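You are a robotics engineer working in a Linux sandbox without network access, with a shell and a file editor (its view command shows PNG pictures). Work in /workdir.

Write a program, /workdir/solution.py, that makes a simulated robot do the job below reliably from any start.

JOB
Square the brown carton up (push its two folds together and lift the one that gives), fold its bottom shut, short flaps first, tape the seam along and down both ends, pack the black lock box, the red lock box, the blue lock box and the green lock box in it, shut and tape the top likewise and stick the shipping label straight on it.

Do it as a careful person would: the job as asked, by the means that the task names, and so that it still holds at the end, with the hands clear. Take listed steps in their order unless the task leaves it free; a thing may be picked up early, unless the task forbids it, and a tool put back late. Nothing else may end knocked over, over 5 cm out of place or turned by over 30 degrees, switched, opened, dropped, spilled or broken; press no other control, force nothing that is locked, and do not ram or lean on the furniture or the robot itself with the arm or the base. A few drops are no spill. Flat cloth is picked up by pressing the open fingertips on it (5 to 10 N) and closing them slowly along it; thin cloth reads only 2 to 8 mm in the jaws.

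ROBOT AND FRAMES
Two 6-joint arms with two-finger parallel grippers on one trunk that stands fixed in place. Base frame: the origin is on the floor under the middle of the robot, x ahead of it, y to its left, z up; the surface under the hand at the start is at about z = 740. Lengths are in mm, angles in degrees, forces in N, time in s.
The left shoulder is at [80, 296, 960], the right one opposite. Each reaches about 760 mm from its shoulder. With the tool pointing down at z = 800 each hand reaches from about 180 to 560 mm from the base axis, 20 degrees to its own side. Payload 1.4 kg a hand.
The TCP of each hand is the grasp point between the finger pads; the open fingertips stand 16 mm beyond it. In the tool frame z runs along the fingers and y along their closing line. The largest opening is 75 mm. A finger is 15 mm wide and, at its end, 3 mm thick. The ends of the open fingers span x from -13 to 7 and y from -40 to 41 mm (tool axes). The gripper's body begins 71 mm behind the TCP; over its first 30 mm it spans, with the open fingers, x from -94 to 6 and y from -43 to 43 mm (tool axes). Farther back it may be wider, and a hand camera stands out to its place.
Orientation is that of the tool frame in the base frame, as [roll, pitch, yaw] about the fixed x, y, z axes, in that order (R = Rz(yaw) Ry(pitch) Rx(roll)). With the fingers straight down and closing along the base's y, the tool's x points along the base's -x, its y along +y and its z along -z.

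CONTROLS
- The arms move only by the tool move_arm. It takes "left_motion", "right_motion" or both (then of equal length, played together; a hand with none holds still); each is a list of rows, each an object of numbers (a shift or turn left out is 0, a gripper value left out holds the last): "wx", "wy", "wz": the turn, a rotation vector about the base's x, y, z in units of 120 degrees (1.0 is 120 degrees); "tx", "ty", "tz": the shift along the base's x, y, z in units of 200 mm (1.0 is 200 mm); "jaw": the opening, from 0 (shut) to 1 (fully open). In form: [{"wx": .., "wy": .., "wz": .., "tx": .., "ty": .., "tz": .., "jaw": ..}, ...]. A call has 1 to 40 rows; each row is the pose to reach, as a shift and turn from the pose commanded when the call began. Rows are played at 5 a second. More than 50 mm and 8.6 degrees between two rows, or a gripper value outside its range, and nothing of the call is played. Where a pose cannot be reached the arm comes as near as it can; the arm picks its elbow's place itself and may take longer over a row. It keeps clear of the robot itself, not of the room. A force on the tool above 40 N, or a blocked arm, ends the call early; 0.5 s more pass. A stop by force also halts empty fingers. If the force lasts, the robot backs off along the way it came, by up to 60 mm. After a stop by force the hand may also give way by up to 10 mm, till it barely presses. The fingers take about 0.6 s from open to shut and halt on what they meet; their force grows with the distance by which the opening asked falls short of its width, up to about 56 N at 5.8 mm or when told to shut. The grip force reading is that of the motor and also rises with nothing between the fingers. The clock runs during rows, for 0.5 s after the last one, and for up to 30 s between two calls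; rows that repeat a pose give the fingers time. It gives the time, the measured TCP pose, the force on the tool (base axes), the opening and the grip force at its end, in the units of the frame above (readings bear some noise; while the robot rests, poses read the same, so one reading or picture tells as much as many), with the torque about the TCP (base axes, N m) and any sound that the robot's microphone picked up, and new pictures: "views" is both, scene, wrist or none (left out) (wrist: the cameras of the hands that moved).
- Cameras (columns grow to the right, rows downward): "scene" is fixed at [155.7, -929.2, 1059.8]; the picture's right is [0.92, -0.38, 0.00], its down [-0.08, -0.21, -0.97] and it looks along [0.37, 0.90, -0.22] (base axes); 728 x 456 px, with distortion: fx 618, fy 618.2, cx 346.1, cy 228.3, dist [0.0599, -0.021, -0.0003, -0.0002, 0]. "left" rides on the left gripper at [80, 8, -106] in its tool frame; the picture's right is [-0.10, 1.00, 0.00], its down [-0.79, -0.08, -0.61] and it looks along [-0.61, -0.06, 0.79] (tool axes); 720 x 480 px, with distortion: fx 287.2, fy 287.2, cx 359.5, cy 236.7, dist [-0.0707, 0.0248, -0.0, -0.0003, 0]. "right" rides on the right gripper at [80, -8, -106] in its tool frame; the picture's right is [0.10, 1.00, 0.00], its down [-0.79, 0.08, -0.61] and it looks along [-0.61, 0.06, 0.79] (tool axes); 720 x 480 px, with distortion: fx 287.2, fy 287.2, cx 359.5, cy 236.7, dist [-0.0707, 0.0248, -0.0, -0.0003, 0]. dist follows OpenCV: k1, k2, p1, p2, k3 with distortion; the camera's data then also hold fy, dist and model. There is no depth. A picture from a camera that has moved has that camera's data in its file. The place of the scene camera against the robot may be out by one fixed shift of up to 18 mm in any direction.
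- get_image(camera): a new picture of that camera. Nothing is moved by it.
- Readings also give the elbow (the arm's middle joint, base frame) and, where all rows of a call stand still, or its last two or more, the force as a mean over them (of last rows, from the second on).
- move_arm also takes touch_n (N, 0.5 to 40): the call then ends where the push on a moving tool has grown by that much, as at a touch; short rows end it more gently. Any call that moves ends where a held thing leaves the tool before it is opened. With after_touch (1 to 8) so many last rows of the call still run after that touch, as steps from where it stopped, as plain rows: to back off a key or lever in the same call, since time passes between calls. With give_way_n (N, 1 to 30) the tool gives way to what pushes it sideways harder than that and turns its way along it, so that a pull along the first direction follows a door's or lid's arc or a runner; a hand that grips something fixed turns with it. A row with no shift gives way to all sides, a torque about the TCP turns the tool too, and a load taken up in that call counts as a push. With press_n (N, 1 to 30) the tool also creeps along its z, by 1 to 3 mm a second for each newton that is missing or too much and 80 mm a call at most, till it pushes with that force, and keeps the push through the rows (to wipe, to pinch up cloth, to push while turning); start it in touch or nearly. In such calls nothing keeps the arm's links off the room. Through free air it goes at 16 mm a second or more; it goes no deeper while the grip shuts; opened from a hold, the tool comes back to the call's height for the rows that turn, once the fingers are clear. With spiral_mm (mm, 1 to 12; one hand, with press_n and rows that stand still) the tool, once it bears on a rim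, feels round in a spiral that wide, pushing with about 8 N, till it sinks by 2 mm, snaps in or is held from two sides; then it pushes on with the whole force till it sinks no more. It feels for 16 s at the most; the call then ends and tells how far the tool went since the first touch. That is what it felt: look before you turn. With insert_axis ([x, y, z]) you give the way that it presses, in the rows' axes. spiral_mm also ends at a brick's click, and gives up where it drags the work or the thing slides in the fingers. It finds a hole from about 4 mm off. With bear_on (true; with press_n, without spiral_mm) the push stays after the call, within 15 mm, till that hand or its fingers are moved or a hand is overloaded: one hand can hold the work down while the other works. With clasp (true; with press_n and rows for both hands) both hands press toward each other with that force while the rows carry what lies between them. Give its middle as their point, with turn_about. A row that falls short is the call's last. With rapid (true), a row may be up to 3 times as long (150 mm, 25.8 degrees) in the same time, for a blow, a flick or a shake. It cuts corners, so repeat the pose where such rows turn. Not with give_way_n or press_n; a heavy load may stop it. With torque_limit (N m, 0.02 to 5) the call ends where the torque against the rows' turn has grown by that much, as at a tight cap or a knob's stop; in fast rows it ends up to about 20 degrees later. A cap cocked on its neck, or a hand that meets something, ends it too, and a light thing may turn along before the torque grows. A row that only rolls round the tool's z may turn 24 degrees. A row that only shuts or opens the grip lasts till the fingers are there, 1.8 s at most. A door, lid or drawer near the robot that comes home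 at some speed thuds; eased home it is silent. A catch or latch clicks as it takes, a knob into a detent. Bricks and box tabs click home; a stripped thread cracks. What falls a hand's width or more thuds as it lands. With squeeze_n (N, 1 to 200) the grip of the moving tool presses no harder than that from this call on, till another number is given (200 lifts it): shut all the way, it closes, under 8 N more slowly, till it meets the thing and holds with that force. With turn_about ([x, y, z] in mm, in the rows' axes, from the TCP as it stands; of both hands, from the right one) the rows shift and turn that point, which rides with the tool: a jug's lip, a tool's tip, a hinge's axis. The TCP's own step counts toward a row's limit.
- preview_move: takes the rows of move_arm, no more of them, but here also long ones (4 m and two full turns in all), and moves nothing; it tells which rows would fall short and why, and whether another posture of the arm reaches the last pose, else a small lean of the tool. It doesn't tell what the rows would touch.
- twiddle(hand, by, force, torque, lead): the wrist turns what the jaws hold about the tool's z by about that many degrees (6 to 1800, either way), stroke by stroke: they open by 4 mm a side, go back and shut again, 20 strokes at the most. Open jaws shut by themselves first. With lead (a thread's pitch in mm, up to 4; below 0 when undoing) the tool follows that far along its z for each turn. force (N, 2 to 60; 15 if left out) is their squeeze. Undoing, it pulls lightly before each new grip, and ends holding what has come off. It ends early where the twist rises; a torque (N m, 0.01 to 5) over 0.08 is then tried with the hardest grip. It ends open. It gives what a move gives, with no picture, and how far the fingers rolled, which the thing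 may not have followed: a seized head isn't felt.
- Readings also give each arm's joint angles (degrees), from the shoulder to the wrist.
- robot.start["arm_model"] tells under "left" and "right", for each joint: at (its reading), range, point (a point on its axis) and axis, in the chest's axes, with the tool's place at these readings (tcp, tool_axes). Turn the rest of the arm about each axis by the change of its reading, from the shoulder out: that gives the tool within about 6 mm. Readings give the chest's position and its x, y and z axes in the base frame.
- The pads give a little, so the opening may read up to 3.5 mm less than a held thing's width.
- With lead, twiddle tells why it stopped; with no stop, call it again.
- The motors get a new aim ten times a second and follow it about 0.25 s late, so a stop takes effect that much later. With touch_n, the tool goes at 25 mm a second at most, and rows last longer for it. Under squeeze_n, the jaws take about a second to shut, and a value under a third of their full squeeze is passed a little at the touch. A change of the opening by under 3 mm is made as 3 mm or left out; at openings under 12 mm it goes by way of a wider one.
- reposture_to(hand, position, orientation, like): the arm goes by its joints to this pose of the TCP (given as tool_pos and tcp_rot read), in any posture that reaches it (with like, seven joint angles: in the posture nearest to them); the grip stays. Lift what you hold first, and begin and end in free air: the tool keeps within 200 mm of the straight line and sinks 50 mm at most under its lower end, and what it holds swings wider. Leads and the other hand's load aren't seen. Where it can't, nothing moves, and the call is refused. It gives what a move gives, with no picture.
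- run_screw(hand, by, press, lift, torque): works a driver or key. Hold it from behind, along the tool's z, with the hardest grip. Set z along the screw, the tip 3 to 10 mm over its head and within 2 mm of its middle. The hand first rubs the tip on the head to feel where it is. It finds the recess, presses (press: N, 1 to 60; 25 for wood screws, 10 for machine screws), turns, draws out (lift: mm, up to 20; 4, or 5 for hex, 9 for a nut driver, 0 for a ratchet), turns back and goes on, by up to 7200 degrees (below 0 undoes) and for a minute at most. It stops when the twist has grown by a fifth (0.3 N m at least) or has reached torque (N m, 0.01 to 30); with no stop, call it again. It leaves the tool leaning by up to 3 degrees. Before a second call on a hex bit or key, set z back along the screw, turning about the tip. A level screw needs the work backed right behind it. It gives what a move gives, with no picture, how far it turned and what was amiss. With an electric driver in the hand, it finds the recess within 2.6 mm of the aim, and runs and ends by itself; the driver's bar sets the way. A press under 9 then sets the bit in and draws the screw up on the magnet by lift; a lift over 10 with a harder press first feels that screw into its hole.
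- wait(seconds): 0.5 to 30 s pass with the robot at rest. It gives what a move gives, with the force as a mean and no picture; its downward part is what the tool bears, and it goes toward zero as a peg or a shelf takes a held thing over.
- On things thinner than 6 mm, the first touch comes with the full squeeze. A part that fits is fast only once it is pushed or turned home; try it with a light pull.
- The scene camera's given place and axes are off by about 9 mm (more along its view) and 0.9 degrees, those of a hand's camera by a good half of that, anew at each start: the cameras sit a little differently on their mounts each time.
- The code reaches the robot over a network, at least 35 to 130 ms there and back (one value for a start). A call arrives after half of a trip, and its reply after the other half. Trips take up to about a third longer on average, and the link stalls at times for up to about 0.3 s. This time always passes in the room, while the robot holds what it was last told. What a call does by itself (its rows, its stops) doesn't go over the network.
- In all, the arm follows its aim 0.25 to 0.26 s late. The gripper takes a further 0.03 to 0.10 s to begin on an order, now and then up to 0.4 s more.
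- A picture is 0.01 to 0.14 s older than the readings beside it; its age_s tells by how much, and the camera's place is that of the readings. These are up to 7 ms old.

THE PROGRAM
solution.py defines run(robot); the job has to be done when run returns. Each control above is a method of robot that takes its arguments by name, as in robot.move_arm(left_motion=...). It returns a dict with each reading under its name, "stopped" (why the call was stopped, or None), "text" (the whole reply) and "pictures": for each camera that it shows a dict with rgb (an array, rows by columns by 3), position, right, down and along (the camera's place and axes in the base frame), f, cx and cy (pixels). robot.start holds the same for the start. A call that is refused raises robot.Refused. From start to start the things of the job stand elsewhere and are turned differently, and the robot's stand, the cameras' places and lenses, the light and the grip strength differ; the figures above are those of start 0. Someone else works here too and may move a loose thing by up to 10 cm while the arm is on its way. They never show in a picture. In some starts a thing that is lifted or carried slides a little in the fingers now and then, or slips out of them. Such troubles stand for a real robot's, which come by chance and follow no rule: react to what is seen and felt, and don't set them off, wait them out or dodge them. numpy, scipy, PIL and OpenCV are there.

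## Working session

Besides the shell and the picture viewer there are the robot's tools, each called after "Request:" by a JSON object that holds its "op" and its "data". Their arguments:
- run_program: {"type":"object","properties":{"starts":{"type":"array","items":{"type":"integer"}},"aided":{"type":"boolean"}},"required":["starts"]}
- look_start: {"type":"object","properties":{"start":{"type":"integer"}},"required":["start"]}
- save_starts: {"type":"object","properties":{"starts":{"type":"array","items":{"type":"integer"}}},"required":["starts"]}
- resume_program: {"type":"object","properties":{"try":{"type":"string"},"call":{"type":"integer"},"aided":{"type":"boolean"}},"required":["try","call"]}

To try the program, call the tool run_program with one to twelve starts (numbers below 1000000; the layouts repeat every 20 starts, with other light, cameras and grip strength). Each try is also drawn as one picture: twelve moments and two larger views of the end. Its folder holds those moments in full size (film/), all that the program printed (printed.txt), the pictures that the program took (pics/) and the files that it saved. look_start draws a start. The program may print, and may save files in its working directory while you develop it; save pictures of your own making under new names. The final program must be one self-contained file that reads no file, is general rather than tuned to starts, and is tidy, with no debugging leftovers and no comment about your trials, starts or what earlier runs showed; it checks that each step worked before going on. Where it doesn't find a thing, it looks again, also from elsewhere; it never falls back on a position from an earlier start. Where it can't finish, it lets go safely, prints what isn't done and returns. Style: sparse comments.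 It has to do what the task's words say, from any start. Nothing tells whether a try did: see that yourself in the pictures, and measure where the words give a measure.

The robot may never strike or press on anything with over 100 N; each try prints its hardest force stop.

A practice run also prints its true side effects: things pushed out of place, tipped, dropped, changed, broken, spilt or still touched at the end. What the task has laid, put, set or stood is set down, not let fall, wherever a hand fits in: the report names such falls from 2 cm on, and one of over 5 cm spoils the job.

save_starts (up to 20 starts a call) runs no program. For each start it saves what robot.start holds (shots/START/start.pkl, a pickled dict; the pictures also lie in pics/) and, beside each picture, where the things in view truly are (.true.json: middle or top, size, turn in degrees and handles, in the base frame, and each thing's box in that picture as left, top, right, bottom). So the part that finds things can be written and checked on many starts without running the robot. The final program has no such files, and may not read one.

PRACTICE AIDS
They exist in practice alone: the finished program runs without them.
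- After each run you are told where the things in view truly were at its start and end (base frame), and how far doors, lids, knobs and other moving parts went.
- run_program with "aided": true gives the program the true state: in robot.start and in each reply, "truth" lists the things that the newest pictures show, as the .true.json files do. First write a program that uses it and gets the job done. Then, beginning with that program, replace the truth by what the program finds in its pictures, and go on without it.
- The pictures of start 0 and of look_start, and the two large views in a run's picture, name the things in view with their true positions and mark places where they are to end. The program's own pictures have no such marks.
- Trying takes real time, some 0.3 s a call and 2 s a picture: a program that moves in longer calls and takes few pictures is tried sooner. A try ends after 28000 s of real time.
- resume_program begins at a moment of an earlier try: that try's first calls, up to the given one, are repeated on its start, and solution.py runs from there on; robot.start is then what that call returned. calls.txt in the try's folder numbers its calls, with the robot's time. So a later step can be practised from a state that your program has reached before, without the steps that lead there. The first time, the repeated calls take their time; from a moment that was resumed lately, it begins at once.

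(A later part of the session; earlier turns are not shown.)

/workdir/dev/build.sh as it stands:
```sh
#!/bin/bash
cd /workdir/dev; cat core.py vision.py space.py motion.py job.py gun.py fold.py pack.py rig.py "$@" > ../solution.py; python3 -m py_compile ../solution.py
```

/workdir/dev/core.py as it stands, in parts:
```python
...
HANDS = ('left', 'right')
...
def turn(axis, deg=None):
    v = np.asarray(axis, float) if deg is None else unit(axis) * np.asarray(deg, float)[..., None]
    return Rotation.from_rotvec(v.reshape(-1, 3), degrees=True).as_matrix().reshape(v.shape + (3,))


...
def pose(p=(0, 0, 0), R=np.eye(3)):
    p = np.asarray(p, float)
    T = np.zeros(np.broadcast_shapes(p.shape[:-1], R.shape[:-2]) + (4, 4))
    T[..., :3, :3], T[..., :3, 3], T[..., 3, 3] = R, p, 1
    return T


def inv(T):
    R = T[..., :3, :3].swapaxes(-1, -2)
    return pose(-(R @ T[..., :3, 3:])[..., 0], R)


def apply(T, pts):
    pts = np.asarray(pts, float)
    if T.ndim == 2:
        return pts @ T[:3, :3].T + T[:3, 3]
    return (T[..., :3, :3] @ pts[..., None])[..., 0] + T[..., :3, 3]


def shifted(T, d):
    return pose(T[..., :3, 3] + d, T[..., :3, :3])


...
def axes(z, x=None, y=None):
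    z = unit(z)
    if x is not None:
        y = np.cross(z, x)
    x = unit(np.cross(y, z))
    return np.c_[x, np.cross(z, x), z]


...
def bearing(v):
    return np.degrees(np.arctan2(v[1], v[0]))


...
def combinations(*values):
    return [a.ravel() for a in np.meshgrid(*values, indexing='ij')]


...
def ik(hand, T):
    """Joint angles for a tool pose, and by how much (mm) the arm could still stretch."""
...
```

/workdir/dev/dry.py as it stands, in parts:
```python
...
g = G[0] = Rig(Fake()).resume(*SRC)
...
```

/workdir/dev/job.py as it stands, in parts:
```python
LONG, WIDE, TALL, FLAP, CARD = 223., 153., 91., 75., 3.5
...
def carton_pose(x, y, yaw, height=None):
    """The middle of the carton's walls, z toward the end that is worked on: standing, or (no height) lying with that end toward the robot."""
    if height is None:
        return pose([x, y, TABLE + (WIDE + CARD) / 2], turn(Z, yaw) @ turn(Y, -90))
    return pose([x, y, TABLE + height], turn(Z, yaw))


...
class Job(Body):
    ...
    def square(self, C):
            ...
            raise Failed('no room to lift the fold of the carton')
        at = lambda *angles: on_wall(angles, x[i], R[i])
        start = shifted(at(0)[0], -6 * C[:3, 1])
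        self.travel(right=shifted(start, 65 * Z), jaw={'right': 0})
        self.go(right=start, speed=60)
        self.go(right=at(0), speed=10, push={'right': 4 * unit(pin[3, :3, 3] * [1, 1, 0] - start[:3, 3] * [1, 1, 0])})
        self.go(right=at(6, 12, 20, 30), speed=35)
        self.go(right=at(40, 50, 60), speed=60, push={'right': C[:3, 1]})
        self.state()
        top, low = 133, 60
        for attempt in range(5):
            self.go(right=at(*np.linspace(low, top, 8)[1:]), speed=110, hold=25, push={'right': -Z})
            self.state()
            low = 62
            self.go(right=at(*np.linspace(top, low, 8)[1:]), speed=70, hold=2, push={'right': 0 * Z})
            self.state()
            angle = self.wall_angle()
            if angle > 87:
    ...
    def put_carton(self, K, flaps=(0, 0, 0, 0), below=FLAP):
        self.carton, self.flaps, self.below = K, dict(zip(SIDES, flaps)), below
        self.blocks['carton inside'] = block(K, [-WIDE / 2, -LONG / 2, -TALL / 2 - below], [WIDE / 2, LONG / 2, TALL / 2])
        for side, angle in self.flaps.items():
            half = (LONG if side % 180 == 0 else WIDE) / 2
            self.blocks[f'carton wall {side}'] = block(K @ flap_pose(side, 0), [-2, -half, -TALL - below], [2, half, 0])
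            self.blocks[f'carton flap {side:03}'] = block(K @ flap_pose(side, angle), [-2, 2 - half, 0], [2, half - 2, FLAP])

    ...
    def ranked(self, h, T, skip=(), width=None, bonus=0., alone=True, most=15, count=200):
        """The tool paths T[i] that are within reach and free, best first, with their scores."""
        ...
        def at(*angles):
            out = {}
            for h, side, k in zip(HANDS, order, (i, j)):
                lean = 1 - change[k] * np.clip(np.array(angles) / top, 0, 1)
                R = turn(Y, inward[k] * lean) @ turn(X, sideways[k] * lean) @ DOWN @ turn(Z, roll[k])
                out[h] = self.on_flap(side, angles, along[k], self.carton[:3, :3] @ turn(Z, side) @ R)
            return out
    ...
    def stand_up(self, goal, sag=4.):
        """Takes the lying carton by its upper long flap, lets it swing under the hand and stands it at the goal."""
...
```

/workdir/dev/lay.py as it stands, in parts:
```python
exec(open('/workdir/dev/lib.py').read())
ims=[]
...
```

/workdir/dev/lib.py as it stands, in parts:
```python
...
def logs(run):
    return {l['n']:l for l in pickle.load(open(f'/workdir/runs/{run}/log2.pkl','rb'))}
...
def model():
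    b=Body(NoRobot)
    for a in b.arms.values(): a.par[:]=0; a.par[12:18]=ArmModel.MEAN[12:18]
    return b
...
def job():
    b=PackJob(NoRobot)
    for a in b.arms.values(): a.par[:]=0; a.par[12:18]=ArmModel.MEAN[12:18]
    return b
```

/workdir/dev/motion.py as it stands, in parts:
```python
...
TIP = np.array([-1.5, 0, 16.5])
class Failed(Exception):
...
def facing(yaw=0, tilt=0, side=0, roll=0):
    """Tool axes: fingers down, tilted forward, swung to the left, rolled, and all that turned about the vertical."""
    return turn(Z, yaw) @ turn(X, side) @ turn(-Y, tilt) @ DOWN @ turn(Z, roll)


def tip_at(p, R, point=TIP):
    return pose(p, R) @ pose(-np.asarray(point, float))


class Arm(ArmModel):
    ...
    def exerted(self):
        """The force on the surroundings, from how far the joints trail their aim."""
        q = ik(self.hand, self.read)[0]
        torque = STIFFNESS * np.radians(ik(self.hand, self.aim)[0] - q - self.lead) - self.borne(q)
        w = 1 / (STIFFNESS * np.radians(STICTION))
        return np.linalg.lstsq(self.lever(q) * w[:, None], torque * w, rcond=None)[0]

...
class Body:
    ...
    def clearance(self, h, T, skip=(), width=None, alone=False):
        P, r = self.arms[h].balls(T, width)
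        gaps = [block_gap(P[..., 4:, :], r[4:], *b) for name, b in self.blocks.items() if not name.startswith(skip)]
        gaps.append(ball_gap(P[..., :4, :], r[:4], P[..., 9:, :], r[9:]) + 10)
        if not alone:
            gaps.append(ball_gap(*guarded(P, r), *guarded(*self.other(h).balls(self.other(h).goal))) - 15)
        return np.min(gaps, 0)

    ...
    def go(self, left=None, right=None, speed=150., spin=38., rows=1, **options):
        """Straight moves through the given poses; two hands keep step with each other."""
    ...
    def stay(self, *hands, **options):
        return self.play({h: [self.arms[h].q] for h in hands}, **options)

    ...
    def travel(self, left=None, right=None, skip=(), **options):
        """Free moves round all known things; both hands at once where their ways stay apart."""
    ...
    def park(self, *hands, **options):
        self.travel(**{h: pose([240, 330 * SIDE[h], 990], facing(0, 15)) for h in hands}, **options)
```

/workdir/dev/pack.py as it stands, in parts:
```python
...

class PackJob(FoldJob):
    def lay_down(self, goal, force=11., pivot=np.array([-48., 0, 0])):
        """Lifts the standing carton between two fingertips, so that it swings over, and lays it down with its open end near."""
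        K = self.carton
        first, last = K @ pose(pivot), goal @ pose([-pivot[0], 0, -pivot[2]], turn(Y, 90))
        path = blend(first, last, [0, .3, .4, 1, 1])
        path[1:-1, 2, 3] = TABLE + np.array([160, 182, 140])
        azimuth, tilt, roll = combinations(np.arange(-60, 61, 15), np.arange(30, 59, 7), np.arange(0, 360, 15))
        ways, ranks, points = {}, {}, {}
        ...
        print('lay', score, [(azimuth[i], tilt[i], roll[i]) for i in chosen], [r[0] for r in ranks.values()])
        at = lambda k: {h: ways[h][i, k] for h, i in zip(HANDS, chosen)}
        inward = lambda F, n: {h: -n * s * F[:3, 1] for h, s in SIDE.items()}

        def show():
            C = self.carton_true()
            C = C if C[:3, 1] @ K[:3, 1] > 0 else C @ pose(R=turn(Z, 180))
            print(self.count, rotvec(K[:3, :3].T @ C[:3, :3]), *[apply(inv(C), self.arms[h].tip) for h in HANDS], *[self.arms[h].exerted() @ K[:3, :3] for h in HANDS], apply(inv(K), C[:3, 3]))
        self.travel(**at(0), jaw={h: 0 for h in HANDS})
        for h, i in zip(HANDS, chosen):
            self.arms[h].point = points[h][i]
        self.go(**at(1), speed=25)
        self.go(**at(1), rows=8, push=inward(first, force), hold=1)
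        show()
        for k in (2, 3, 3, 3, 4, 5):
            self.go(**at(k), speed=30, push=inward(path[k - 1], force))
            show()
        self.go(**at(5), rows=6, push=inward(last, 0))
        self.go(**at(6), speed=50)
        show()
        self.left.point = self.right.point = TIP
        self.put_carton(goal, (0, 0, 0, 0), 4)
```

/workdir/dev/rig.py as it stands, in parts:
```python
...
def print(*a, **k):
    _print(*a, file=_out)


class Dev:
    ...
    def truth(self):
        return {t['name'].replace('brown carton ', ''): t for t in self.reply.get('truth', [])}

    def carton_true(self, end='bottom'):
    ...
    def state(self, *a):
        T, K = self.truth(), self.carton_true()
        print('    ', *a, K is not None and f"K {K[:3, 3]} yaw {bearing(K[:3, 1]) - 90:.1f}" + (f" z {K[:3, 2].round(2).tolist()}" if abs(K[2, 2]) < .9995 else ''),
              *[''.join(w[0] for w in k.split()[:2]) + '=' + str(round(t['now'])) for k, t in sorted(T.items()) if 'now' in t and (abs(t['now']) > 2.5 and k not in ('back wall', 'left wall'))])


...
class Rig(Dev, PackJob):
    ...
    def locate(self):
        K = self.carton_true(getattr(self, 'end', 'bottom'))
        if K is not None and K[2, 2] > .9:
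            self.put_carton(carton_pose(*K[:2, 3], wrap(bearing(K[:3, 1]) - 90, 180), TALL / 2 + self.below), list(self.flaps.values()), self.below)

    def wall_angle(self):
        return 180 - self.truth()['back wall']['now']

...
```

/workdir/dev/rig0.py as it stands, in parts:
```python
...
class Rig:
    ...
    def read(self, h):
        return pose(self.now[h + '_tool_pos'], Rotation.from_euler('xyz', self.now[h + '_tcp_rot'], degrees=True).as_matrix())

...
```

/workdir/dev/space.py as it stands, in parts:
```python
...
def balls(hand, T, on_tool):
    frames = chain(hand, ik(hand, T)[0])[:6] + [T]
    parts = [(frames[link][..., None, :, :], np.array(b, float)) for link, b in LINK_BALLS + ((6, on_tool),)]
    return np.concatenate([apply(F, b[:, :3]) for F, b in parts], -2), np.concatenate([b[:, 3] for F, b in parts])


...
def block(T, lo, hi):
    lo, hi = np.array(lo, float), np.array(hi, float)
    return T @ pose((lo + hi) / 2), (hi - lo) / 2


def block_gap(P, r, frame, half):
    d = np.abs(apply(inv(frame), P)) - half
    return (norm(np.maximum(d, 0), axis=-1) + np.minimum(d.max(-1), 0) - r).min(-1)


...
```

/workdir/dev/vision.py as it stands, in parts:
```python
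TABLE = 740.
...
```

View /workdir/v/m.png

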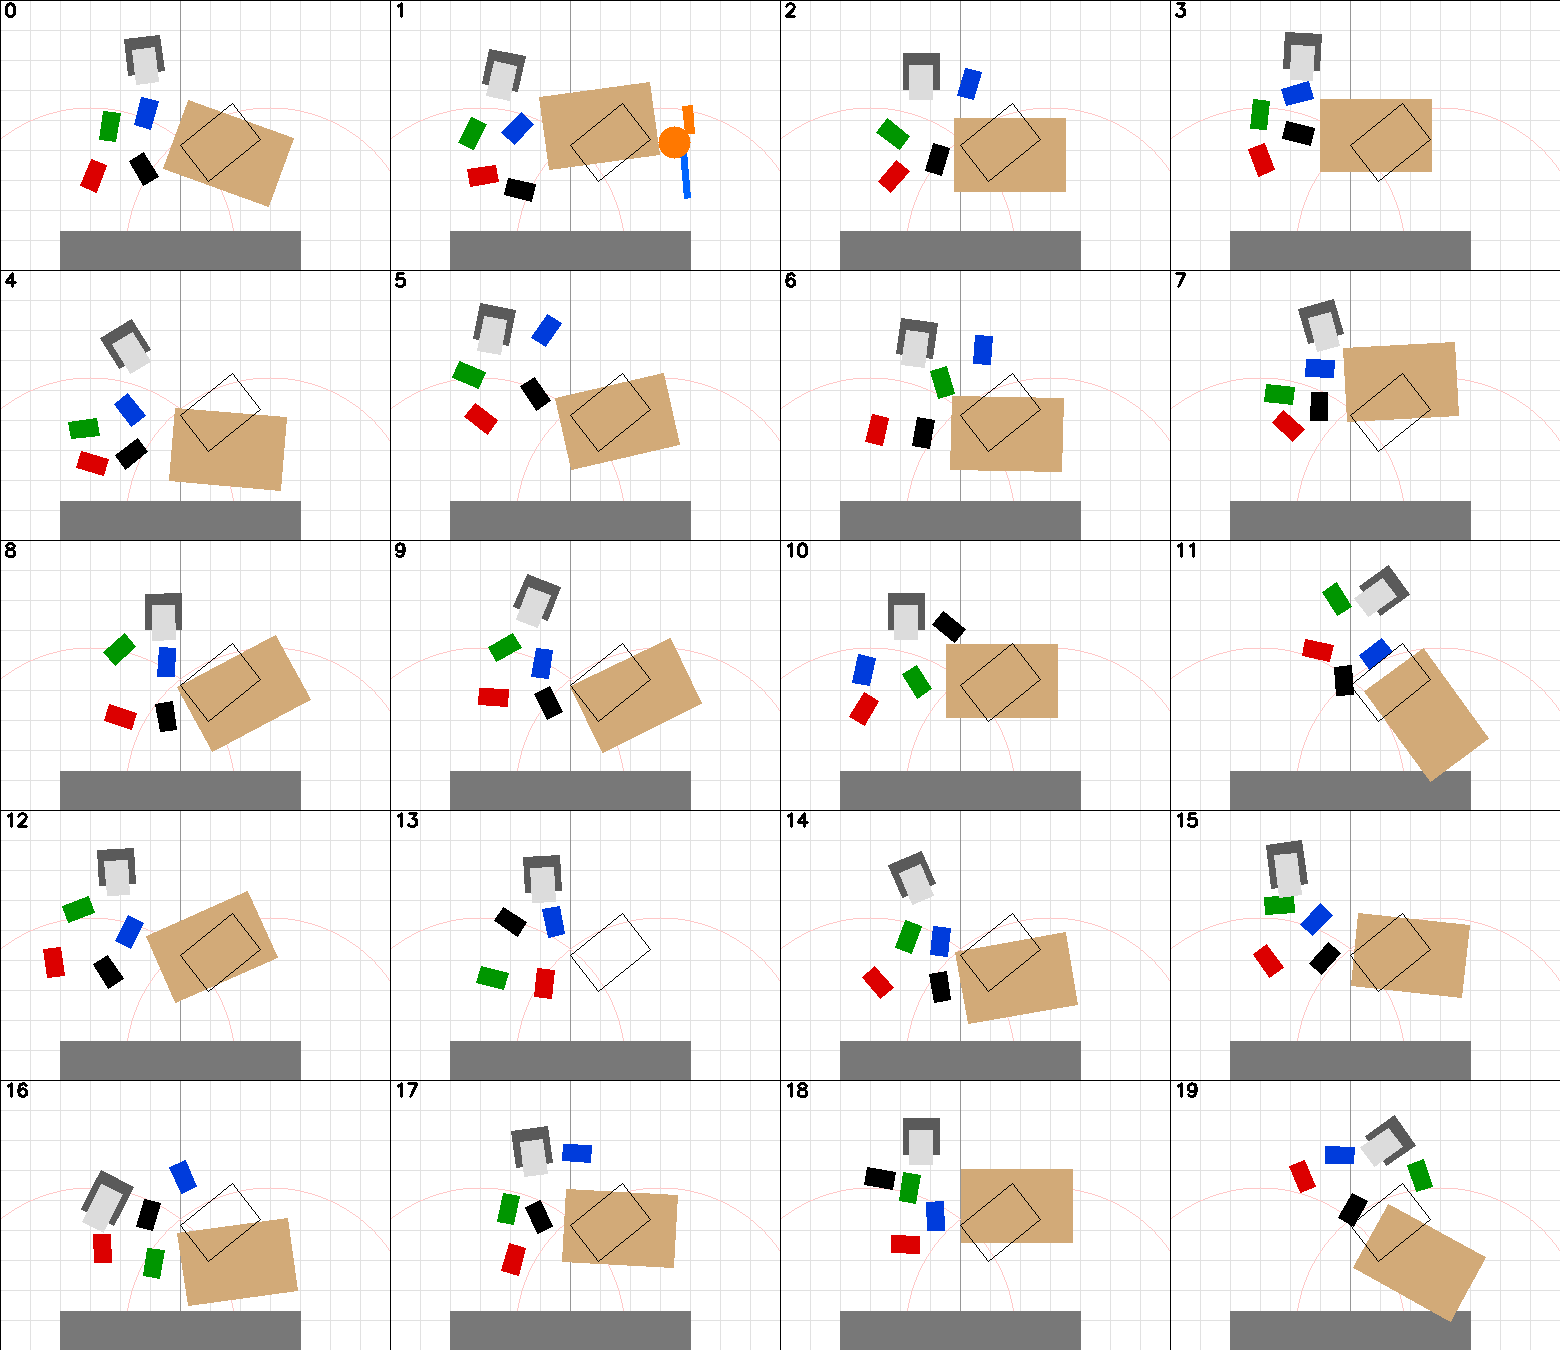

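```bash
cd /workdir; python3 - <<'E'
s=open('dev/pack.py').read()
a=s.index("\n        def show():"); b=s.index("        self.travel(**at(0)")
s=s[:a]+s[b:]
s=s.replace("""        show()
        for k in (2, 3, 3, 3, 4, 5):
            self.go(**at(k), speed=30, push=inward(path[k - 1], force))
            show()
""","""        self.go(**at([2, 3]), speed=25, push=inward(path[2], force), hold=8)
        self.go(**at([4, 5]), speed=30, push=inward(last, force))
""").replace("        show()\n","        self.state()\n")
s=s.replace("class PackJob","""BOX = np.array([95., 56., 36.])
BOX_BALLS = np.array([[x, y, 18, 18] for x in (-30, 0, 30) for y in (-10, 10)] +
                     [[x, y, z, 5] for x in (-43, 0, 43) for y in (-23.5, 23.5) for z in (5, 31)])
COLOURS = ('black', 'red', 'blue', 'green')
SLOTS = ((1, -1), (1, 1), (-1, -1), (-1, 1))


def box_grip(lean, offset, way_round=0, depth=17):
    \"\"\"The tool in a box's frame, its fingers on the long sides.\"\"\"
    lean, offset, way_round, depth = np.broadcast_arrays(lean, offset, way_round, depth)
    return pose(R=turn(Z, way_round)) @ tip_at(np.stack([offset, 0 * offset, BOX[2] - depth], -1), turn(-Y, lean) @ axes(-Z, x=X))


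class PackJob""")
s+='''
    def put_box(self, colour, B):
        self.boxes[colour] = B
        self.blocks[colour] = block(B, [-BOX[0] / 2, -BOX[1] / 2, 0], BOX * [.5, .5, 1])

    def over(self, T):
        """Short ways down to these tool poses."""
        return np.stack([shifted(T @ pose(-35 * Z), 25 * Z), shifted(T, 24 * Z), T], -3)

    def take_box(self, h, colour, grip, side=0):
        arm = self.arms[h]
        askew = pose(18 * Z, turn(X, side)) @ pose(-18 * Z)
        way = self.over(self.boxes[colour] @ askew @ grip)
        self.travel(**{h: way[0]}, jaw={h: 75}, hold=1)
        self.go(**{h: way[1:]}, speed=60, hold=1)
        self.stay(h, jaw={h: 0}, hold=4, squeeze_n=20)
        del self.blocks[colour]
        arm.held = np.c_[apply(inv(grip), BOX_BALLS[:, :3]), BOX_BALLS[:, 3]]
        self.go(**{h: way[1::-1]}, speed=70, hold=1)
        self.show_box(h, colour, grip)

    def show_box(self, h, colour, grip):
        t = self.truth().get(colour + ' lock box', {})
        B = self.arms[h].now @ inv(grip)
        print('  ', self.count, colour, self.arms[h].width, t.get('centre'), t.get('yaw'), t.get('tilt'), 'model', apply(B, 18 * Z), round(bearing(B[:3, 0])), self.arms[h].exerted())

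    def move_box(self, colour, places):
        """Sets a box down at one of these places, the earlier the better."""
        lean, offset, way_round, side = combinations(np.arange(-60, 61, 10), [-20, 0, 20], [0, 180], [-24, -16, -8, 0, 8, 16, 24])
        grips = box_grip(lean, offset, way_round, 20)
        takes = self.over(self.boxes[colour] @ pose(18 * Z, turn(X, side)) @ pose(-18 * Z) @ grips)
        ease = -np.abs(side) - np.abs(lean) / 15 - np.abs(offset) / 10
        options = []
        for h in HANDS:
            found = self.ranked(h, takes, (colour, 'table'), 75, ease, most=8)
            if not found:
                continue
            score, i = np.array(found[:40]).T
            k, j = combinations(np.arange(len(i)), np.arange(2 * len(places)))
            i = i.astype(int)[k]
            puts = self.over(places[j // 2] @ pose(R=turn(Z, 180. * (j % 2))) @ grips[i])
            options += [(s, h, i[n], puts[n]) for s, n in self.ranked(h, puts, (colour, 'table'), 70, score[k] - j / 12, count=20)[:1]]
        if not options:
            raise Failed(f'no way to move the {colour} box')
        score, h, i, put = max(options, key=lambda o: o[0])
        print('move', colour, h, score, lean[i], offset[i], side[i], put[-1, :3, 3])
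        self.take_box(h, colour, grips[i], side[i])
        self.travel(**{h: put[0]})
        self.go(**{h: put[1:]}, speed=50, hold=1)
        self.show_box(h, colour, grips[i])
        self.stay(h, jaw={h: 72}, hold=2)
        self.arms[h].held = np.zeros((0, 4))
        self.go(**{h: put[1::-1]}, speed=80)
        self.put_box(colour, put[-1] @ inv(grips[i]))

    def slot_ways(self, slot):
        """The right hand's grips and ways that lower a box into a corner of the carton, best first."""
        across, along = slot
        found = []
        for lean, offset in zip(*combinations([-15, -5, 5, 15, 25], [-24, -12, 0, 12, 24])):
            grip = box_grip(lean, offset)
            self.right.held = np.c_[apply(inv(grip), BOX_BALLS[:, :3]), BOX_BALLS[:, 3]]
            tilt, entry, yaw, way_round, y = combinations([12, 16, 20], [0, 10, 20], [-5, 0, 5], [90, -90], [30, 42])
            stages = [(0 * y, y, 190, -entry), (0 * y + 4, y, 150, -entry / 2), (0 * y + 12, y + 6, 110, 0 * y),
                      (0 * y + 27, 0 * y + 55, 75, across * tilt), (0 * y + 33, 0 * y + 55, 33, across * tilt)]
            B = np.stack([pose(np.c_[across * x, along * y, 0 * x + z - TALL / 2 - self.below], turn(-Y, a * (1 if z < 100 else -1)) @ turn(Z, way_round + yaw))
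                          for x, y, z, a in stages], 1)
            ways = self.carton @ B @ pose(-18 * Z) @ grip
            bonus = -tilt / 4 - np.abs(yaw) / 2 - abs(offset) / 12
            found += [(score, grip, ways[i], (lean, offset, tilt[i], entry[i], yaw[i], way_round[i], y[i]))
                      for score, i in self.ranked('right', ways, 'carton inside', 64, bonus, most=8, count=10)[:1]]
        self.right.held = np.zeros((0, 4))
        return sorted(found, key=lambda f: -f[0])

    def free_places(self, colour, grip):
        """Places on the table at which the right hand can take a box with this grip."""
        x, y, yaw = combinations(np.arange(290, 520, 30), np.arange(-60, 250, 30), np.arange(0, 360, 20))
        B = pose(np.c_[x, y, 0 * x + TABLE], turn(Z, yaw))
        P = apply(B[:, None], BOX_BALLS[:6, :3])
        room = np.min([block_gap(P, BOX_BALLS[:6, 3], *b) for name, b in self.blocks.items() if name not in ('table', colour)], 0)
        B, room = B[room > 22], room[room > 22]
        return B[[i for score, i in self.ranked('right', self.over(B @ grip), (colour, 'table'), 75, np.minimum(room, 50) / 10)[:120:2]]]

    def pack(self, colour, slot):
        for attempt in range(3):
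            self.locate()
            self.find_box(colour)
            options = self.slot_ways(slot)
            if not options:
                raise Failed('no way into the carton')
            options = [o for o in options if o[0] > options[0][0] - 4]
            print(colour, [(round(o[0]), o[3]) for o in options])
            grips = pose(R=turn(Z, [0, 180.]))[:, None] @ np.array([o[1] for o in options])
            found = self.ranked('right', self.over(self.boxes[colour] @ grips.reshape(-1, 4, 4)), (colour, 'table'), 75, np.tile([o[0] for o in options], 2), most=10)
            if found:
                break
            self.move_box(colour, self.free_places(colour, options[0][1]))
        else:
            raise Failed(f'the {colour} box cannot be taken')
        twin, i = divmod(found[0][1], len(options))
        grip, way = options[i][1:3]
        self.boxes[colour] = self.boxes[colour] @ pose(R=turn(Z, 180. * twin))
        self.park('left')
        self.take_box('right', colour, grip)
        self.travel(right=way[0])
        self.show_box('right', colour, grip)
        self.go(right=way[1:4], speed=70, spin=25)
        self.go(right=way[4], speed=40, hold=1)
        self.show_box('right', colour, grip)
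        self.stay('right', jaw={'right': 63}, hold=2)
        self.right.held = np.zeros((0, 4))
        self.go(right=way[3::-1], speed=90, views='wrist')
        self.show_box('right', colour, grip)
        self.state()
'''
open('dev/pack.py','w').write(s)
s=open('dev/rig.py').read()
s=s.replace("""    def wall_angle""","""    def find_box(self, colour):
        t = self.seen[colour + ' lock box']
        self.__dict__.setdefault('boxes', {})
        self.blocks.pop(colour + ' lock box', None)
        if self.reply.get('truth') and not hasattr(self.robot, 'aim') or colour not in self.boxes:
            self.put_box(colour, pose([*t['centre'][:2], TABLE], turn(Z, t['yaw'])))

    def locate_lying(self):
        K = self.carton_true(self.end)
        if abs(K[2, 2]) < .2:
            self.put_carton(K if K[2, 0] > 0 else K @ pose(R=turn(Z, 180)), (0, 0, 0, 0), self.below)

    def wall_angle""").replace("if K is not None and K[2, 2] > .9:","if K is not None and K[2, 2] > .9 and not hasattr(self.robot, 'aim'):")
open('dev/rig.py','w').write(s)
E
cat > dev/e33.py <<'E'


SRC = ('060_start0', None)


def main(g):
    g.quiet = True
    g.locate_lying()
    goal = carton_pose(425, -135, 39, TALL / 2 + 4)
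    g.stand_up(goal)
    g.put_carton(goal, (0, 0, 0, 0), 4)
    for c in COLOURS:
        g.find_box(c)
    for c, slot in zip(COLOURS, SLOTS):
        g.pack(c, slot)
    g.park(*HANDS)
E
dev/build.sh e33.py; time python3 dev/dry.py 149 | cut -c1-250
```

```text
resumed 149 343.2
stand {'left': (173, 15.0), 'right': (11, 8.504668041963896)} left 0 -45 90 -20 [-1.8]
black [(2, (25, 0, 16, 20, 5, -90, 42)), (2, (15, -24, 20, 20, 0, -90, 42)), (1, (25, -12, 16, 20, 5, -90, 42)), (0, (25, 12, 20, 20, 5, -90, 42))]
move black left 29.666666666666664 0 0 0 [349.2 151.3 772.5]
   161 black 0.0 [336.0, 121.0, 758.0] -149.0 0 model [335.9 121.  818. ] -149 [-0. -0. -0.]
   163 black 0.0 [336.0, 121.0, 758.0] -149.0 0 model [349.9 150.  758. ] 120 [ 0.  0. -0.]
black [(2, (25, 0, 16, 20, 5, -90, 42)), (2, (15, -24, 20, 20, 0, -90, 42)), (1, (25, -12, 16, 20, 5, -90, 42)), (0, (25, 12, 20, 20, 5, -90, 42))]
   170 black 0.0 [336.0, 121.0, 758.0] -149.0 0 model [357.4 137.2 814.7] 120 [-0.  0. -0.]
   171 black 0.0 [336.0, 121.0, 758.0] -149.0 0 model [ 451.4 -167.6  930. ] -46 [ 0. -0. -0.]
   173 black 0.0 [336.0, 121.0, 758.0] -149.0 0 model [ 485.2 -157.   773. ] -46 [ 0. -0. -0.]
   175 black 0.0 [336.0, 121.0, 758.0] -149.0 0 model [ 451.4 -167.6  930. ] -46 [ 0. -0. -0.]
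red [(2, (15, -24, 20, 20, 0, 90, 42))]
move red left 29.666666666666664 0 0 0 [349.2 151.3 772.5]
   179 red 0.0 [314.0, 288.0, 758.0] 158.0 0 model [313.9 288.  818. ] 158 [ 0.  0. -0.]
   181 red 0.0 [314.0, 288.0, 758.0] 158.0 0 model [349.9 150.  758. ] 120 [ 0.  0. -0.]
red [(2, (15, -24, 20, 20, 0, 90, 42))]
   188 red 0.0 [314.0, 288.0, 758.0] 158.0 0 model [354.5 142.1 816.8] 120 [ 0.  0. -0.]
   189 red 0.0 [314.0, 288.0, 758.0] 158.0 0 model [ 398.6 -102.4  930. ] 129 [-0.  0. -0.]
   191 red 0.0 [314.0, 288.0, 758.0] 158.0 0 model [416.  -71.5 773. ] 129 [ 0.  0. -0.]
   193 red 0.0 [314.0, 288.0, 758.0] 158.0 0 model [ 398.6 -102.4  930. ] 129 [ 0.  0. -0.]
FAILED no way into the carton
     K [ 459.9 -109.3  818.5] yaw -139.2 z [0.76, 0.65, -0.0] bb=90 lb=90 rw=88
FAILED no way into the carton
real	0m14.890s
user	0m14.812s
sys	0m0.199s
```

```bash
cd /workdir; cat > /tmp/a.py <<'E'
exec(open('/workdir/dev/lib.py').read())
g=job()
for a in g.arms.values(): a.par=logs('060_start0')[149]['arms'][a.hand]['par']
for cy in (39,25,10):
  g.put_carton(carton_pose(425,-135,cy,TALL/2+4),(0,0,0,0),4); print('yaw',cy)
  for across,along in SLOTS:
    res=[]
    for lean,offset in zip(*combinations([-15,-5,5,15,25],[-24,-12,0,12,24])):
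        grip=box_grip(lean,offset); g.right.held=np.c_[apply(inv(grip),BOX_BALLS[:,:3]),BOX_BALLS[:,3]]
        tilt,x,w=combinations([0,4,8,12,16,20],[20,24,28,32,36],[90,-90])
        B=pose(np.c_[across*x,along*55+0*x,0*x+33-TALL/2-4],turn(-Y,across*tilt)@turn(Z,w))
        T=g.carton@B@pose(-18*Z)@grip; T=np.stack([T,shifted(T,35*Z)],1)
        room=g.right.room(T).min(1); gap=g.clearance('right',T,'carton inside',64,True).min(1)
        for i in np.flatnonzero((room>2)&(gap>0)): res.append((round(min(room[i],gap[i])+x[i]/4,1),lean,offset,tilt[i],x[i],w[i],round(room[i]),round(gap[i])))
    print(across,along,len(res),[tuple(map(float,r)) for r in sorted(res,reverse=True)[:3]])
E
python3 /tmp/a.py
```

```text
yaw 39
1 -1 66 [(13.8, 15.0, -24.0, 20.0, 32.0, -90.0, 19.0, 6.0), (13.5, 15.0, -24.0, 20.0, 28.0, -90.0, 19.0, 6.0), (12.6, 15.0, -24.0, 16.0, 28.0, -90.0, 19.0, 6.0)]
1 1 25 [(13.8, 15.0, -24.0, 20.0, 32.0, 90.0, 48.0, 6.0), (13.2, 15.0, -24.0, 20.0, 28.0, 90.0, 49.0, 6.0), (12.6, 15.0, -24.0, 16.0, 28.0, 90.0, 42.0, 6.0)]
-1 -1 2 [(5.5, 15.0, 24.0, 4.0, 20.0, -90.0, 12.0, 1.0), (5.1, 5.0, 24.0, 4.0, 20.0, -90.0, 8.0, 0.0)]
-1 1 1 [(5.5, 5.0, 24.0, 4.0, 20.0, 90.0, 24.0, 0.0)]
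yaw 25
1 -1 54 [(13.8, 15.0, -24.0, 20.0, 32.0, -90.0, 34.0, 6.0), (13.5, 15.0, -24.0, 20.0, 28.0, -90.0, 34.0, 6.0), (12.6, 15.0, -24.0, 16.0, 28.0, -90.0, 34.0, 6.0)]
1 1 37 [(13.8, 15.0, -24.0, 20.0, 32.0, 90.0, 39.0, 6.0), (13.2, 15.0, -24.0, 20.0, 28.0, 90.0, 39.0, 6.0), (12.6, 15.0, -24.0, 16.0, 28.0, 90.0, 39.0, 6.0)]
-1 -1 1 [(5.1, 5.0, 24.0, 4.0, 20.0, -90.0, 23.0, 0.0)]
-1 1 4 [(7.0, 5.0, 24.0, 8.0, 28.0, 90.0, 20.0, 0.0), (6.0, 5.0, 24.0, 8.0, 24.0, 90.0, 19.0, 0.0), (5.5, 5.0, 24.0, 4.0, 20.0, 90.0, 25.0, 0.0)]
yaw 10
1 -1 40 [(13.8, 15.0, -24.0, 20.0, 32.0, -90.0, 49.0, 6.0), (13.5, 15.0, -24.0, 20.0, 28.0, -90.0, 49.0, 7.0), (12.6, 15.0, -24.0, 16.0, 28.0, -90.0, 42.0, 6.0)]
1 1 45 [(13.8, 15.0, -24.0, 20.0, 32.0, 90.0, 23.0, 6.0), (13.2, 15.0, -24.0, 20.0, 28.0, 90.0, 23.0, 6.0), (12.6, 15.0, -24.0, 16.0, 28.0, 90.0, 23.0, 6.0)]
-1 -1 1 [(5.1, 5.0, 24.0, 4.0, 20.0, -90.0, 24.0, 0.0)]
-1 1 5 [(7.0, 5.0, 24.0, 8.0, 28.0, 90.0, 13.0, 0.0), (6.0, 5.0, 24.0, 8.0, 24.0, 90.0, 13.0, 0.0), (5.5, 5.0, 24.0, 4.0, 20.0, 90.0, 13.0, 0.0)]
```

```bash
cd /workdir; sed -i 's/^for cy in (39,25,10):/for cx,cy in ((410,-160),(395,-170),(375,-180),(350,-200)):/; s/carton_pose(425,-135,cy/carton_pose(cx,cy,39/; s/print(.yaw.,cy)/print(cx,cy)/; s/for across,along in SLOTS:/for across,along in SLOTS[2:]:/' /tmp/a.py; python3 /tmp/a.py; cat > /tmp/b.py <<'E'
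exec(open('/workdir/dev/lib.py').read())
for t in (0,-8,-16):
  for z in (790,830,950):
    r=np.arange(200,500,5.); T=pose(np.c_[60+r,0*r-300,0*r+z],facing(0,t,0,80)); q,sp=ik('right',T); ok=model().right.room(T)>2
    k=np.flatnonzero(ok)[-1]; print(t,z,r[k],q[k+1],sp[k+1])
E
python3 /tmp/b.py
```

```text
410 -160
-1 -1 2 [(6.7, 15.0, 24.0, 4.0, 20.0, -90.0, 9.0, 2.0), (5.1, 5.0, 24.0, 4.0, 20.0, -90.0, 6.0, 0.0)]
-1 1 1 [(5.5, 5.0, 24.0, 4.0, 20.0, 90.0, 27.0, 0.0)]
395 -170
-1 -1 2 [(6.9, 15.0, 24.0, 4.0, 20.0, -90.0, 9.0, 2.0), (5.1, 5.0, 24.0, 4.0, 20.0, -90.0, 5.0, 0.0)]
-1 1 1 [(5.5, 5.0, 24.0, 4.0, 20.0, 90.0, 30.0, 0.0)]
375 -180
-1 -1 2 [(7.0, 15.0, 24.0, 4.0, 20.0, -90.0, 9.0, 2.0), (5.1, 5.0, 24.0, 4.0, 20.0, -90.0, 5.0, 0.0)]
-1 1 1 [(5.5, 5.0, 24.0, 4.0, 20.0, 90.0, 32.0, 0.0)]
350 -200
-1 -1 2 [(7.0, 15.0, 24.0, 4.0, 20.0, -90.0, 7.0, 2.0), (5.1, 5.0, 24.0, 4.0, 20.0, -90.0, 3.0, 0.0)]
-1 1 1 [(5.5, 5.0, 24.0, 4.0, 20.0, 90.0, 35.0, 0.0)]Traceback (most recent call last):
  File "/tmp/b.py", line 5, in <module>
    k=np.flatnonzero(ok)[-1]; print(t,z,r[k],q[k+1],sp[k+1])
                                             ~^^^^^
IndexError: index 60 is out of bounds for axis 0 with size 60
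```

```bash
cd /workdir; cat > /tmp/b.py <<'E'
exec(open('/workdir/dev/lib.py').read())
g=job(); g.put_carton(carton_pose(425,-135,39,TALL/2+4),(0,0,0,0),4)
across=-1
for along,w in ((-1,-90),(1,90)):
  for lean,offset in ((15,-24),(5,-24),(15,0),(25,0)):
    for tilt,x in ((8,26),(16,33)):
        grip=box_grip(lean,offset); g.right.held=np.c_[apply(inv(grip),BOX_BALLS[:,:3]),BOX_BALLS[:,3]]
        B=pose([across*x,along*55,33-TALL/2-4],turn(-Y,across*tilt)@turn(Z,w)); T=g.carton@B@pose(-18*Z)@grip
        P,r=g.right.balls(T,64)
        gs={n:np.array([block_gap(P[i:i+1],r[i:i+1],*b) for i in range(len(r))]) for n,b in g.blocks.items() if n!='carton inside'}
        n=min(gs,key=lambda n:gs[n][4:].min()); i=gs[n][4:].argmin()+4
        print(along,lean,offset,tilt,ik('right',T)[0],n,round(gs[n][i]),apply(inv(T),P[i]),apply(inv(g.carton),P[i]))
E
python3 /tmp/b.py
```

```text
-1 15 -24 8 [ 32.5  40.6  99.4  46.2 105.8 -96.7] carton flap 000 -10 [ -35.2  -74.5 -166.3] [ 71.3  48.9 140.3]
-1 15 -24 16 [ 32.7  46.1  90.9  57.3 106.6 -96.3] carton flap 000 -22 [ -35.8  -74.5 -166.3] [ 85.2  49.4 125.1]
-1 5 -24 8 [  28.1   40.3   96.4   50.2   96.4 -100.8] carton flap 270 -16 [  88.   -8. -116.] [   1.5 -108.6  121.8]
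-1 5 -24 16 [  28.6   46.3   87.3   61.3   97.8 -100.1] carton flap 270 -20 [  88.   -8. -116.] [  13.5 -108.6  116.6]
-1 15 0 8 [  29.    40.9   98.7   45.6  106.2 -100.4] carton flap 000 -9 [ -30.5  -73.8 -166.3] [ 70.7  20.3 141.6]
-1 15 0 16 [ 29.3  46.4  90.2  56.7 107.4 -99.7] carton flap 000 -21 [ -31.3  -73.9 -166.3] [ 84.9  21.1 126.4]
-1 25 0 8 [ 32.9  42.2 101.4  41.5 115.7 -96.7] carton flap 000 -23 [ -35.3  -74.5 -166.3] [ 69.   52.9 124.1]
-1 25 0 16 [ 33.1  47.   93.8  52.5 116.5 -96.3] carton flap 000 -32 [ -30.   -61.8 -180.6] [ 72.6  54.1 127.6]
1 15 -24 8 [16.6 47.7 86.4 59.  79.2 67.4] carton flap 000 -15 [ -72.9   69.2 -166.3] [ 64.7 -85.2 131.4]
1 15 -24 16 [17.4 53.4 77.5 69.4 81.8 69. ] carton flap 000 -30 [ -70.9   70.  -166.3] [ 78.3 -83.3 117.6]
1 5 -24 8 [20.6 43.5 90.7 54.9 87.8 71.7] carton flap 090 -14 [  88.   -8. -116.] [-14.3 108.6 124. ]
1 5 -24 16 [21.3 49.5 81.4 65.8 90.  73. ] carton flap 090 -17 [  88.   -8. -116.] [ -1.9 108.6 121. ]
1 15 0 8 [19.7 45.9 89.8 56.8 78.5 70.5] carton flap 000 -16 [ -69.1   70.7 -166.3] [ 66.3 -57.6 132.2]
1 15 0 16 [20.4 51.5 81.1 67.3 80.8 71.9] carton flap 000 -29 [ -67.3   71.3 -166.3] [ 79.8 -55.9 118.2]
1 25 0 8 [16.  50.9 85.5 61.1 70.1 65.7] carton flap 000 -18 [ -65.    59.7 -181.3] [ 54.4 -86.1 127.2]
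1 25 0 16 [16.7 55.9 77.5 70.8 72.8 67.5] carton flap 000 -32 [ -63.7   60.  -181.6] [ 67.2 -85.1 115.2]
```

```bash
cd /workdir; python3 - <<'E'
s=open('dev/pack.py').read()
a=s.index("    def slot_ways"); b=s.index("    def free_places")
s=s[:a]+'''    def inside(self, x, y, z, tilt, yaw):
        """A box in the carton, by its middle and that middle's height over the table."""
        x, y, z, tilt, yaw = np.broadcast_arrays(x, y, z - TALL / 2 - self.below, tilt, yaw)
        return self.carton @ pose(np.stack([x, y, z], -1), turn(-Y, tilt) @ turn(Z, yaw)) @ pose(-18 * Z)

    def slot_ways(self, far, end):
        """The right hand's grips and ways that lower a box into one end of the carton, best first."""
        found = []
        tilt, entry, skew, way_round, y = (a[:, None] for a in combinations([12, 16, 20] if far else [0, 4], [0, 10, 20], [-5, 0, 5], [90, -90], [30, 42]))
        share = np.array([0, .2, .5, 1, 1])
        B = self.inside(share * (29 if far else 2 * tilt - 6), end * (y + (55 - y) * share), np.array([190, 150, 110, 75, 31]), entry + (tilt - entry) * share, way_round + skew)
        for lean, offset in zip(*combinations([-15, -5, 5, 10, 15, 25], [-24, -12, 0, 12, 24])):
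            grip = box_grip(lean, offset)
            self.right.held = np.c_[apply(inv(grip), BOX_BALLS[:, :3]), BOX_BALLS[:, 3]]
            bonus = -np.abs(tilt / 4 - 3 * far) - np.abs(skew) / 2 - abs(offset) / 12
            found += [(score, grip, B[i] @ grip, (lean, offset, *(a[i, 0] for a in (tilt, entry, skew, way_round, y))))
                      for score, i in self.ranked('right', B @ grip, ('carton inside', 'table'), 64, bonus[:, 0], most=8, count=10)[:1]]
        self.right.held = np.zeros((0, 4))
        return sorted(found, key=lambda f: -f[0])

    def draw_near(self, end):
        """The shut fingers draw the box at this end to the near wall."""
        held = inv(self.carton) @ self.right.goal
        tilt, y = (a[:, None] for a in combinations([4, 8, 12, 16], [-10, 0, 10, 20]))
        x, y, z = np.broadcast_arrays([38, 38, -10, -4], apply(held, TIP)[1] + end * y, np.array([65, 31, 31, 65]) - TALL / 2 - self.below)
        ways = self.carton @ tip_at(np.stack([x, y, z], -1), turn(-Y, tilt) @ held[:3, :3])
        found = self.ranked('right', ways, 'carton inside', 0, -np.abs(y[:, 0] - 55 * end) / 10, most=8)
        print('draw', found[:1])
        if found:
            self.go(right=ways[found[0][1], 0], jaw={'right': 0}, hold=2)
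            self.go(right=ways[found[0][1], 1:], speed=50)

'''+s[b:]
s=s.replace("SLOTS = ((1, -1), (1, 1), (-1, -1), (-1, 1))","SLOTS = ((False, -1), (False, 1), (True, -1), (True, 1))")
s=s.replace("self.slot_ways(slot)","self.slot_ways(*slot)")
s=s.replace("""        self.go(right=way[3::-1], speed=90, views='wrist')
""","""        self.go(right=way[3], speed=90)
        if not slot[0]:
            self.draw_near(slot[1])
        self.go(right=way[2::-1], speed=90, views='wrist')
""")
open('dev/pack.py','w').write(s)
E
dev/build.sh e33.py; time python3 dev/dry.py 149 v | grep -v '^#\|^   ' | cut -c1-250
```

```text
resumed 149 343.2
stand {'left': (173, 15.0), 'right': (11, 8.504668041963896)} left 0 -45 90 -20 [-1.8]
black [(8, (15, -24, 4, 10, 0, -90, 42))]
move black left 29.666666666666664 0 0 0 [349.2 151.3 772.5]
black [(8, (15, -24, 4, 10, 0, -90, 42))]
draw [(2.820389124569238, 5)]
red [(1, (10, 12, 0, 20, 0, 90, 42)), (0, (15, -24, 4, 10, -5, 90, 42)), (0, (15, 24, 4, 20, -5, 90, 42)), (-1, (10, 24, 0, 20, 0, 90, 42))]
move red left 29.666666666666664 0 0 0 [288.9 121.  772.5]
red [(1, (10, 12, 0, 20, 0, 90, 42)), (0, (15, -24, 4, 10, -5, 90, 42)), (0, (15, 24, 4, 20, -5, 90, 42)), (-1, (10, 24, 0, 20, 0, 90, 42))]
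draw [(-1.8143187404688184, 3)]
blue [(8, (15, -24, 20, 20, 0, -90, 42)), (5, (25, 0, 16, 20, 5, -90, 30))]
move blue left 28.916666666666668 -10 0 0 [405.9  91.5 772. ]
blue [(8, (15, -24, 20, 20, 0, -90, 42)), (5, (25, 0, 16, 20, 5, -90, 30))]
green [(7, (15, -24, 20, 20, 0, 90, 42))]
move green left 29.666666666666664 0 0 0 [408.6  90.5 772.5]
green [(7, (15, -24, 20, 20, 0, 90, 42))]
real	0m23.803s
user	0m23.703s
sys	0m0.238s
```

```bash
cd /workdir; sed -i 's/\[12, 16, 20\] if far else \[0, 4\]/[12, 16, 20] if far else [0, 4, 8]/; s/(29 if far else 2 \* tilt - 6)/(29 if far else tilt - 10)/' dev/pack.py; dev/build.sh e33.py; time python3 dev/dry.py 149 v | grep -v '^#\|^   ' | cut -c1-150
```

```text
resumed 149 343.2
stand {'left': (173, 15.0), 'right': (11, 8.504668041963896)} left 0 -45 90 -20 [-1.8]
black [(9, (15, -24, 4, 10, 0, -90, 42))]
move black left 29.666666666666664 0 0 0 [349.2 151.3 772.5]
black [(9, (15, -24, 4, 10, 0, -90, 42))]
draw [(2.820194148389143, 5)]
red [(7, (15, -24, 8, 10, 0, 90, 42))]
move red left 29.666666666666664 0 0 0 [349.2 151.3 772.5]
red [(7, (15, -24, 8, 10, 0, 90, 42))]
draw [(-2.3818982479901627, 1)]
blue [(8, (15, -24, 20, 20, 0, -90, 42)), (5, (25, 0, 16, 20, 5, -90, 30))]
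move blue left 28.916666666666668 -10 0 0 [405.9  91.5 772. ]
blue [(8, (15, -24, 20, 20, 0, -90, 42)), (5, (25, 0, 16, 20, 5, -90, 30))]
green [(7, (15, -24, 20, 20, 0, 90, 42))]
move green left 29.666666666666664 0 0 0 [408.6  90.5 772.5]
green [(7, (15, -24, 20, 20, 0, 90, 42))]
real	0m25.904s
user	0m25.776s
sys	0m0.208s
```

Request:
{"op": "resume_program", "data": {"try": "060_start0", "call": 149, "aided": true}}

```text
start 0: the program ran to its end; ended at 583 s after 89 calls; force stops 0; side effects: none; picture: runs/061_start0/film.png
truly, at the start (base frame, mm): brown carton middle [415.0, -91.0, 742.0], turned -110.0 degrees; black lock box middle [336.0, 121.0, 758.0], turned -149.0 degrees; brown carton inside top [378.0, -78.0, 818.0], turned -110.0 degrees; red lock box middle [314.0, 288.0, 758.0], turned 158.0 degrees; blue lock box middle [522.0, 112.0, 758.0], turned 165.0 degrees; green lock box middle [478.0, 234.0, 758.0], turned -9.0 degrees; shipping label middle [679.0, 115.0, 815.0], turned -83.0 degrees; brown carton front bottom flap middle [336.0, -63.0, 742.0], turned to 0.0 degrees (shut 90.0, open 0.0); brown carton left bottom flap middle [352.0, -31.0, 748.0], turned to 0.0 degrees (shut 90.0, open 0.0); brown carton back bottom flap middle [286.0, -204.0, 751.0], turned to 0.0 degrees (shut 90.0, open 0.0); brown carton left wall middle [427.0, -58.0, 748.0], turned to 2.0 degrees (shut 90.0, open 0.0); brown carton back wall middle [365.0, -232.0, 751.0], turned to 178.0 degrees (shut 90.0, open 0.0); brown carton right bottom flap middle [278.0, -239.0, 744.0], turned to -0.0 degrees (shut 90.0, open 0.0); brown carton right wall middle [353.0, -266.0, 744.0], turned to 2.0 degrees (shut 90.0, open 0.0); brown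 carton left top flap middle [502.0, -85.0, 748.0], turned to 0.0 degrees (shut 90.0, open 0.0); brown carton front top flap middle [494.0, -120.0, 742.0], turned to 0.0 degrees (shut 90.0, open 0.0)
truly, at the end (base frame, mm): brown carton middle [346.0, -173.0, 787.0], turned 128.0 degrees; black lock box middle [377.0, 206.0, 758.0], turned 137.0 degrees; blue lock box middle [477.0, -143.0, 765.0], turned 130.0 degrees; green lock box middle [417.0, -74.0, 784.0], turned 120.0 degrees; shipping label middle [679.0, 115.0, 815.0], turned -83.0 degrees; brown carton front top flap middle [347.0, -173.0, 871.0], turned to 0.9 degrees (shut 90.0, open 0.0); brown carton left top flap middle [475.0, -212.0, 867.0], turned to -1.4 degrees (shut 90.0, open 0.0); blue tape gun middle [397.0, -482.0, 769.0], turned 60.0 degrees; brown carton right top flap middle [335.0, -35.0, 867.0], turned to -1.4 degrees (shut 90.0, open 0.0); brown carton left wall middle [475.0, -211.0, 787.0], turned to 88.3 degrees (shut 90.0, open 0.0); brown carton front bottom flap middle [376.0, -149.0, 742.0], turned to 90.1 degrees (shut 90.0, open 0.0); brown carton back top flap middle [466.0, -72.0, 871.0], turned to -4.0 degrees (shut 90.0, open 0.0); brown carton right wall middle [336.0, -36.0, 787.0], turned to 88.3 degrees (shut 90.0, open 0.0); brown carton right bottom flap middle [360.0, -65.0, 745.0], turned to 89.8 degrees (shut 90.0, open 0.0); brown carton back bottom flap middle [434.0, -98.0, 742.0], turned to 90.1 degrees (shut 90.0, open 0.0); brown carton back wall middle [464.0, -74.0, 787.0], turned to 91.7 degrees (shut 90.0, open 0.0)
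truly, parts that move: brown carton front bottom flap turns from 90 (shut) to 0 (open) degrees: 0 at the start, 0 to 90.2 on the way, 90.1 at the end; brown carton left bottom flap turns from 90 (shut) to 0 (open) degrees: 0 at the start, 0 to 89.9 on the way, 89.8 at the end; brown carton back bottom flap turns from 90 (shut) to 0 (open) degrees: 0 at the start, 0 to 90.2 on the way, 90.1 at the end; brown carton left wall turns from 90 (shut) to 0 (open) degrees: 2 at the start, 2 to 88.3 on the way, 88.3 at the end; brown carton back wall turns from 90 (shut) to 0 (open) degrees: 178 at the start, 91.7 to 178 on the way, 91.7 at the end; brown carton right bottom flap turns from 90 (shut) to 0 (open) degrees: -0 at the start, -0 to 89.9 on the way, 89.8 at the end; brown carton right wall turns from 90 (shut) to 0 (open) degrees: 2 at the start, 2 to 88.3 on the way, 88.3 at the end; brown carton left top flap turns from 90 (shut) to 0 (open) degrees: 0 at the start, -1.5 to 0 on the way, -1.4 at the end
```

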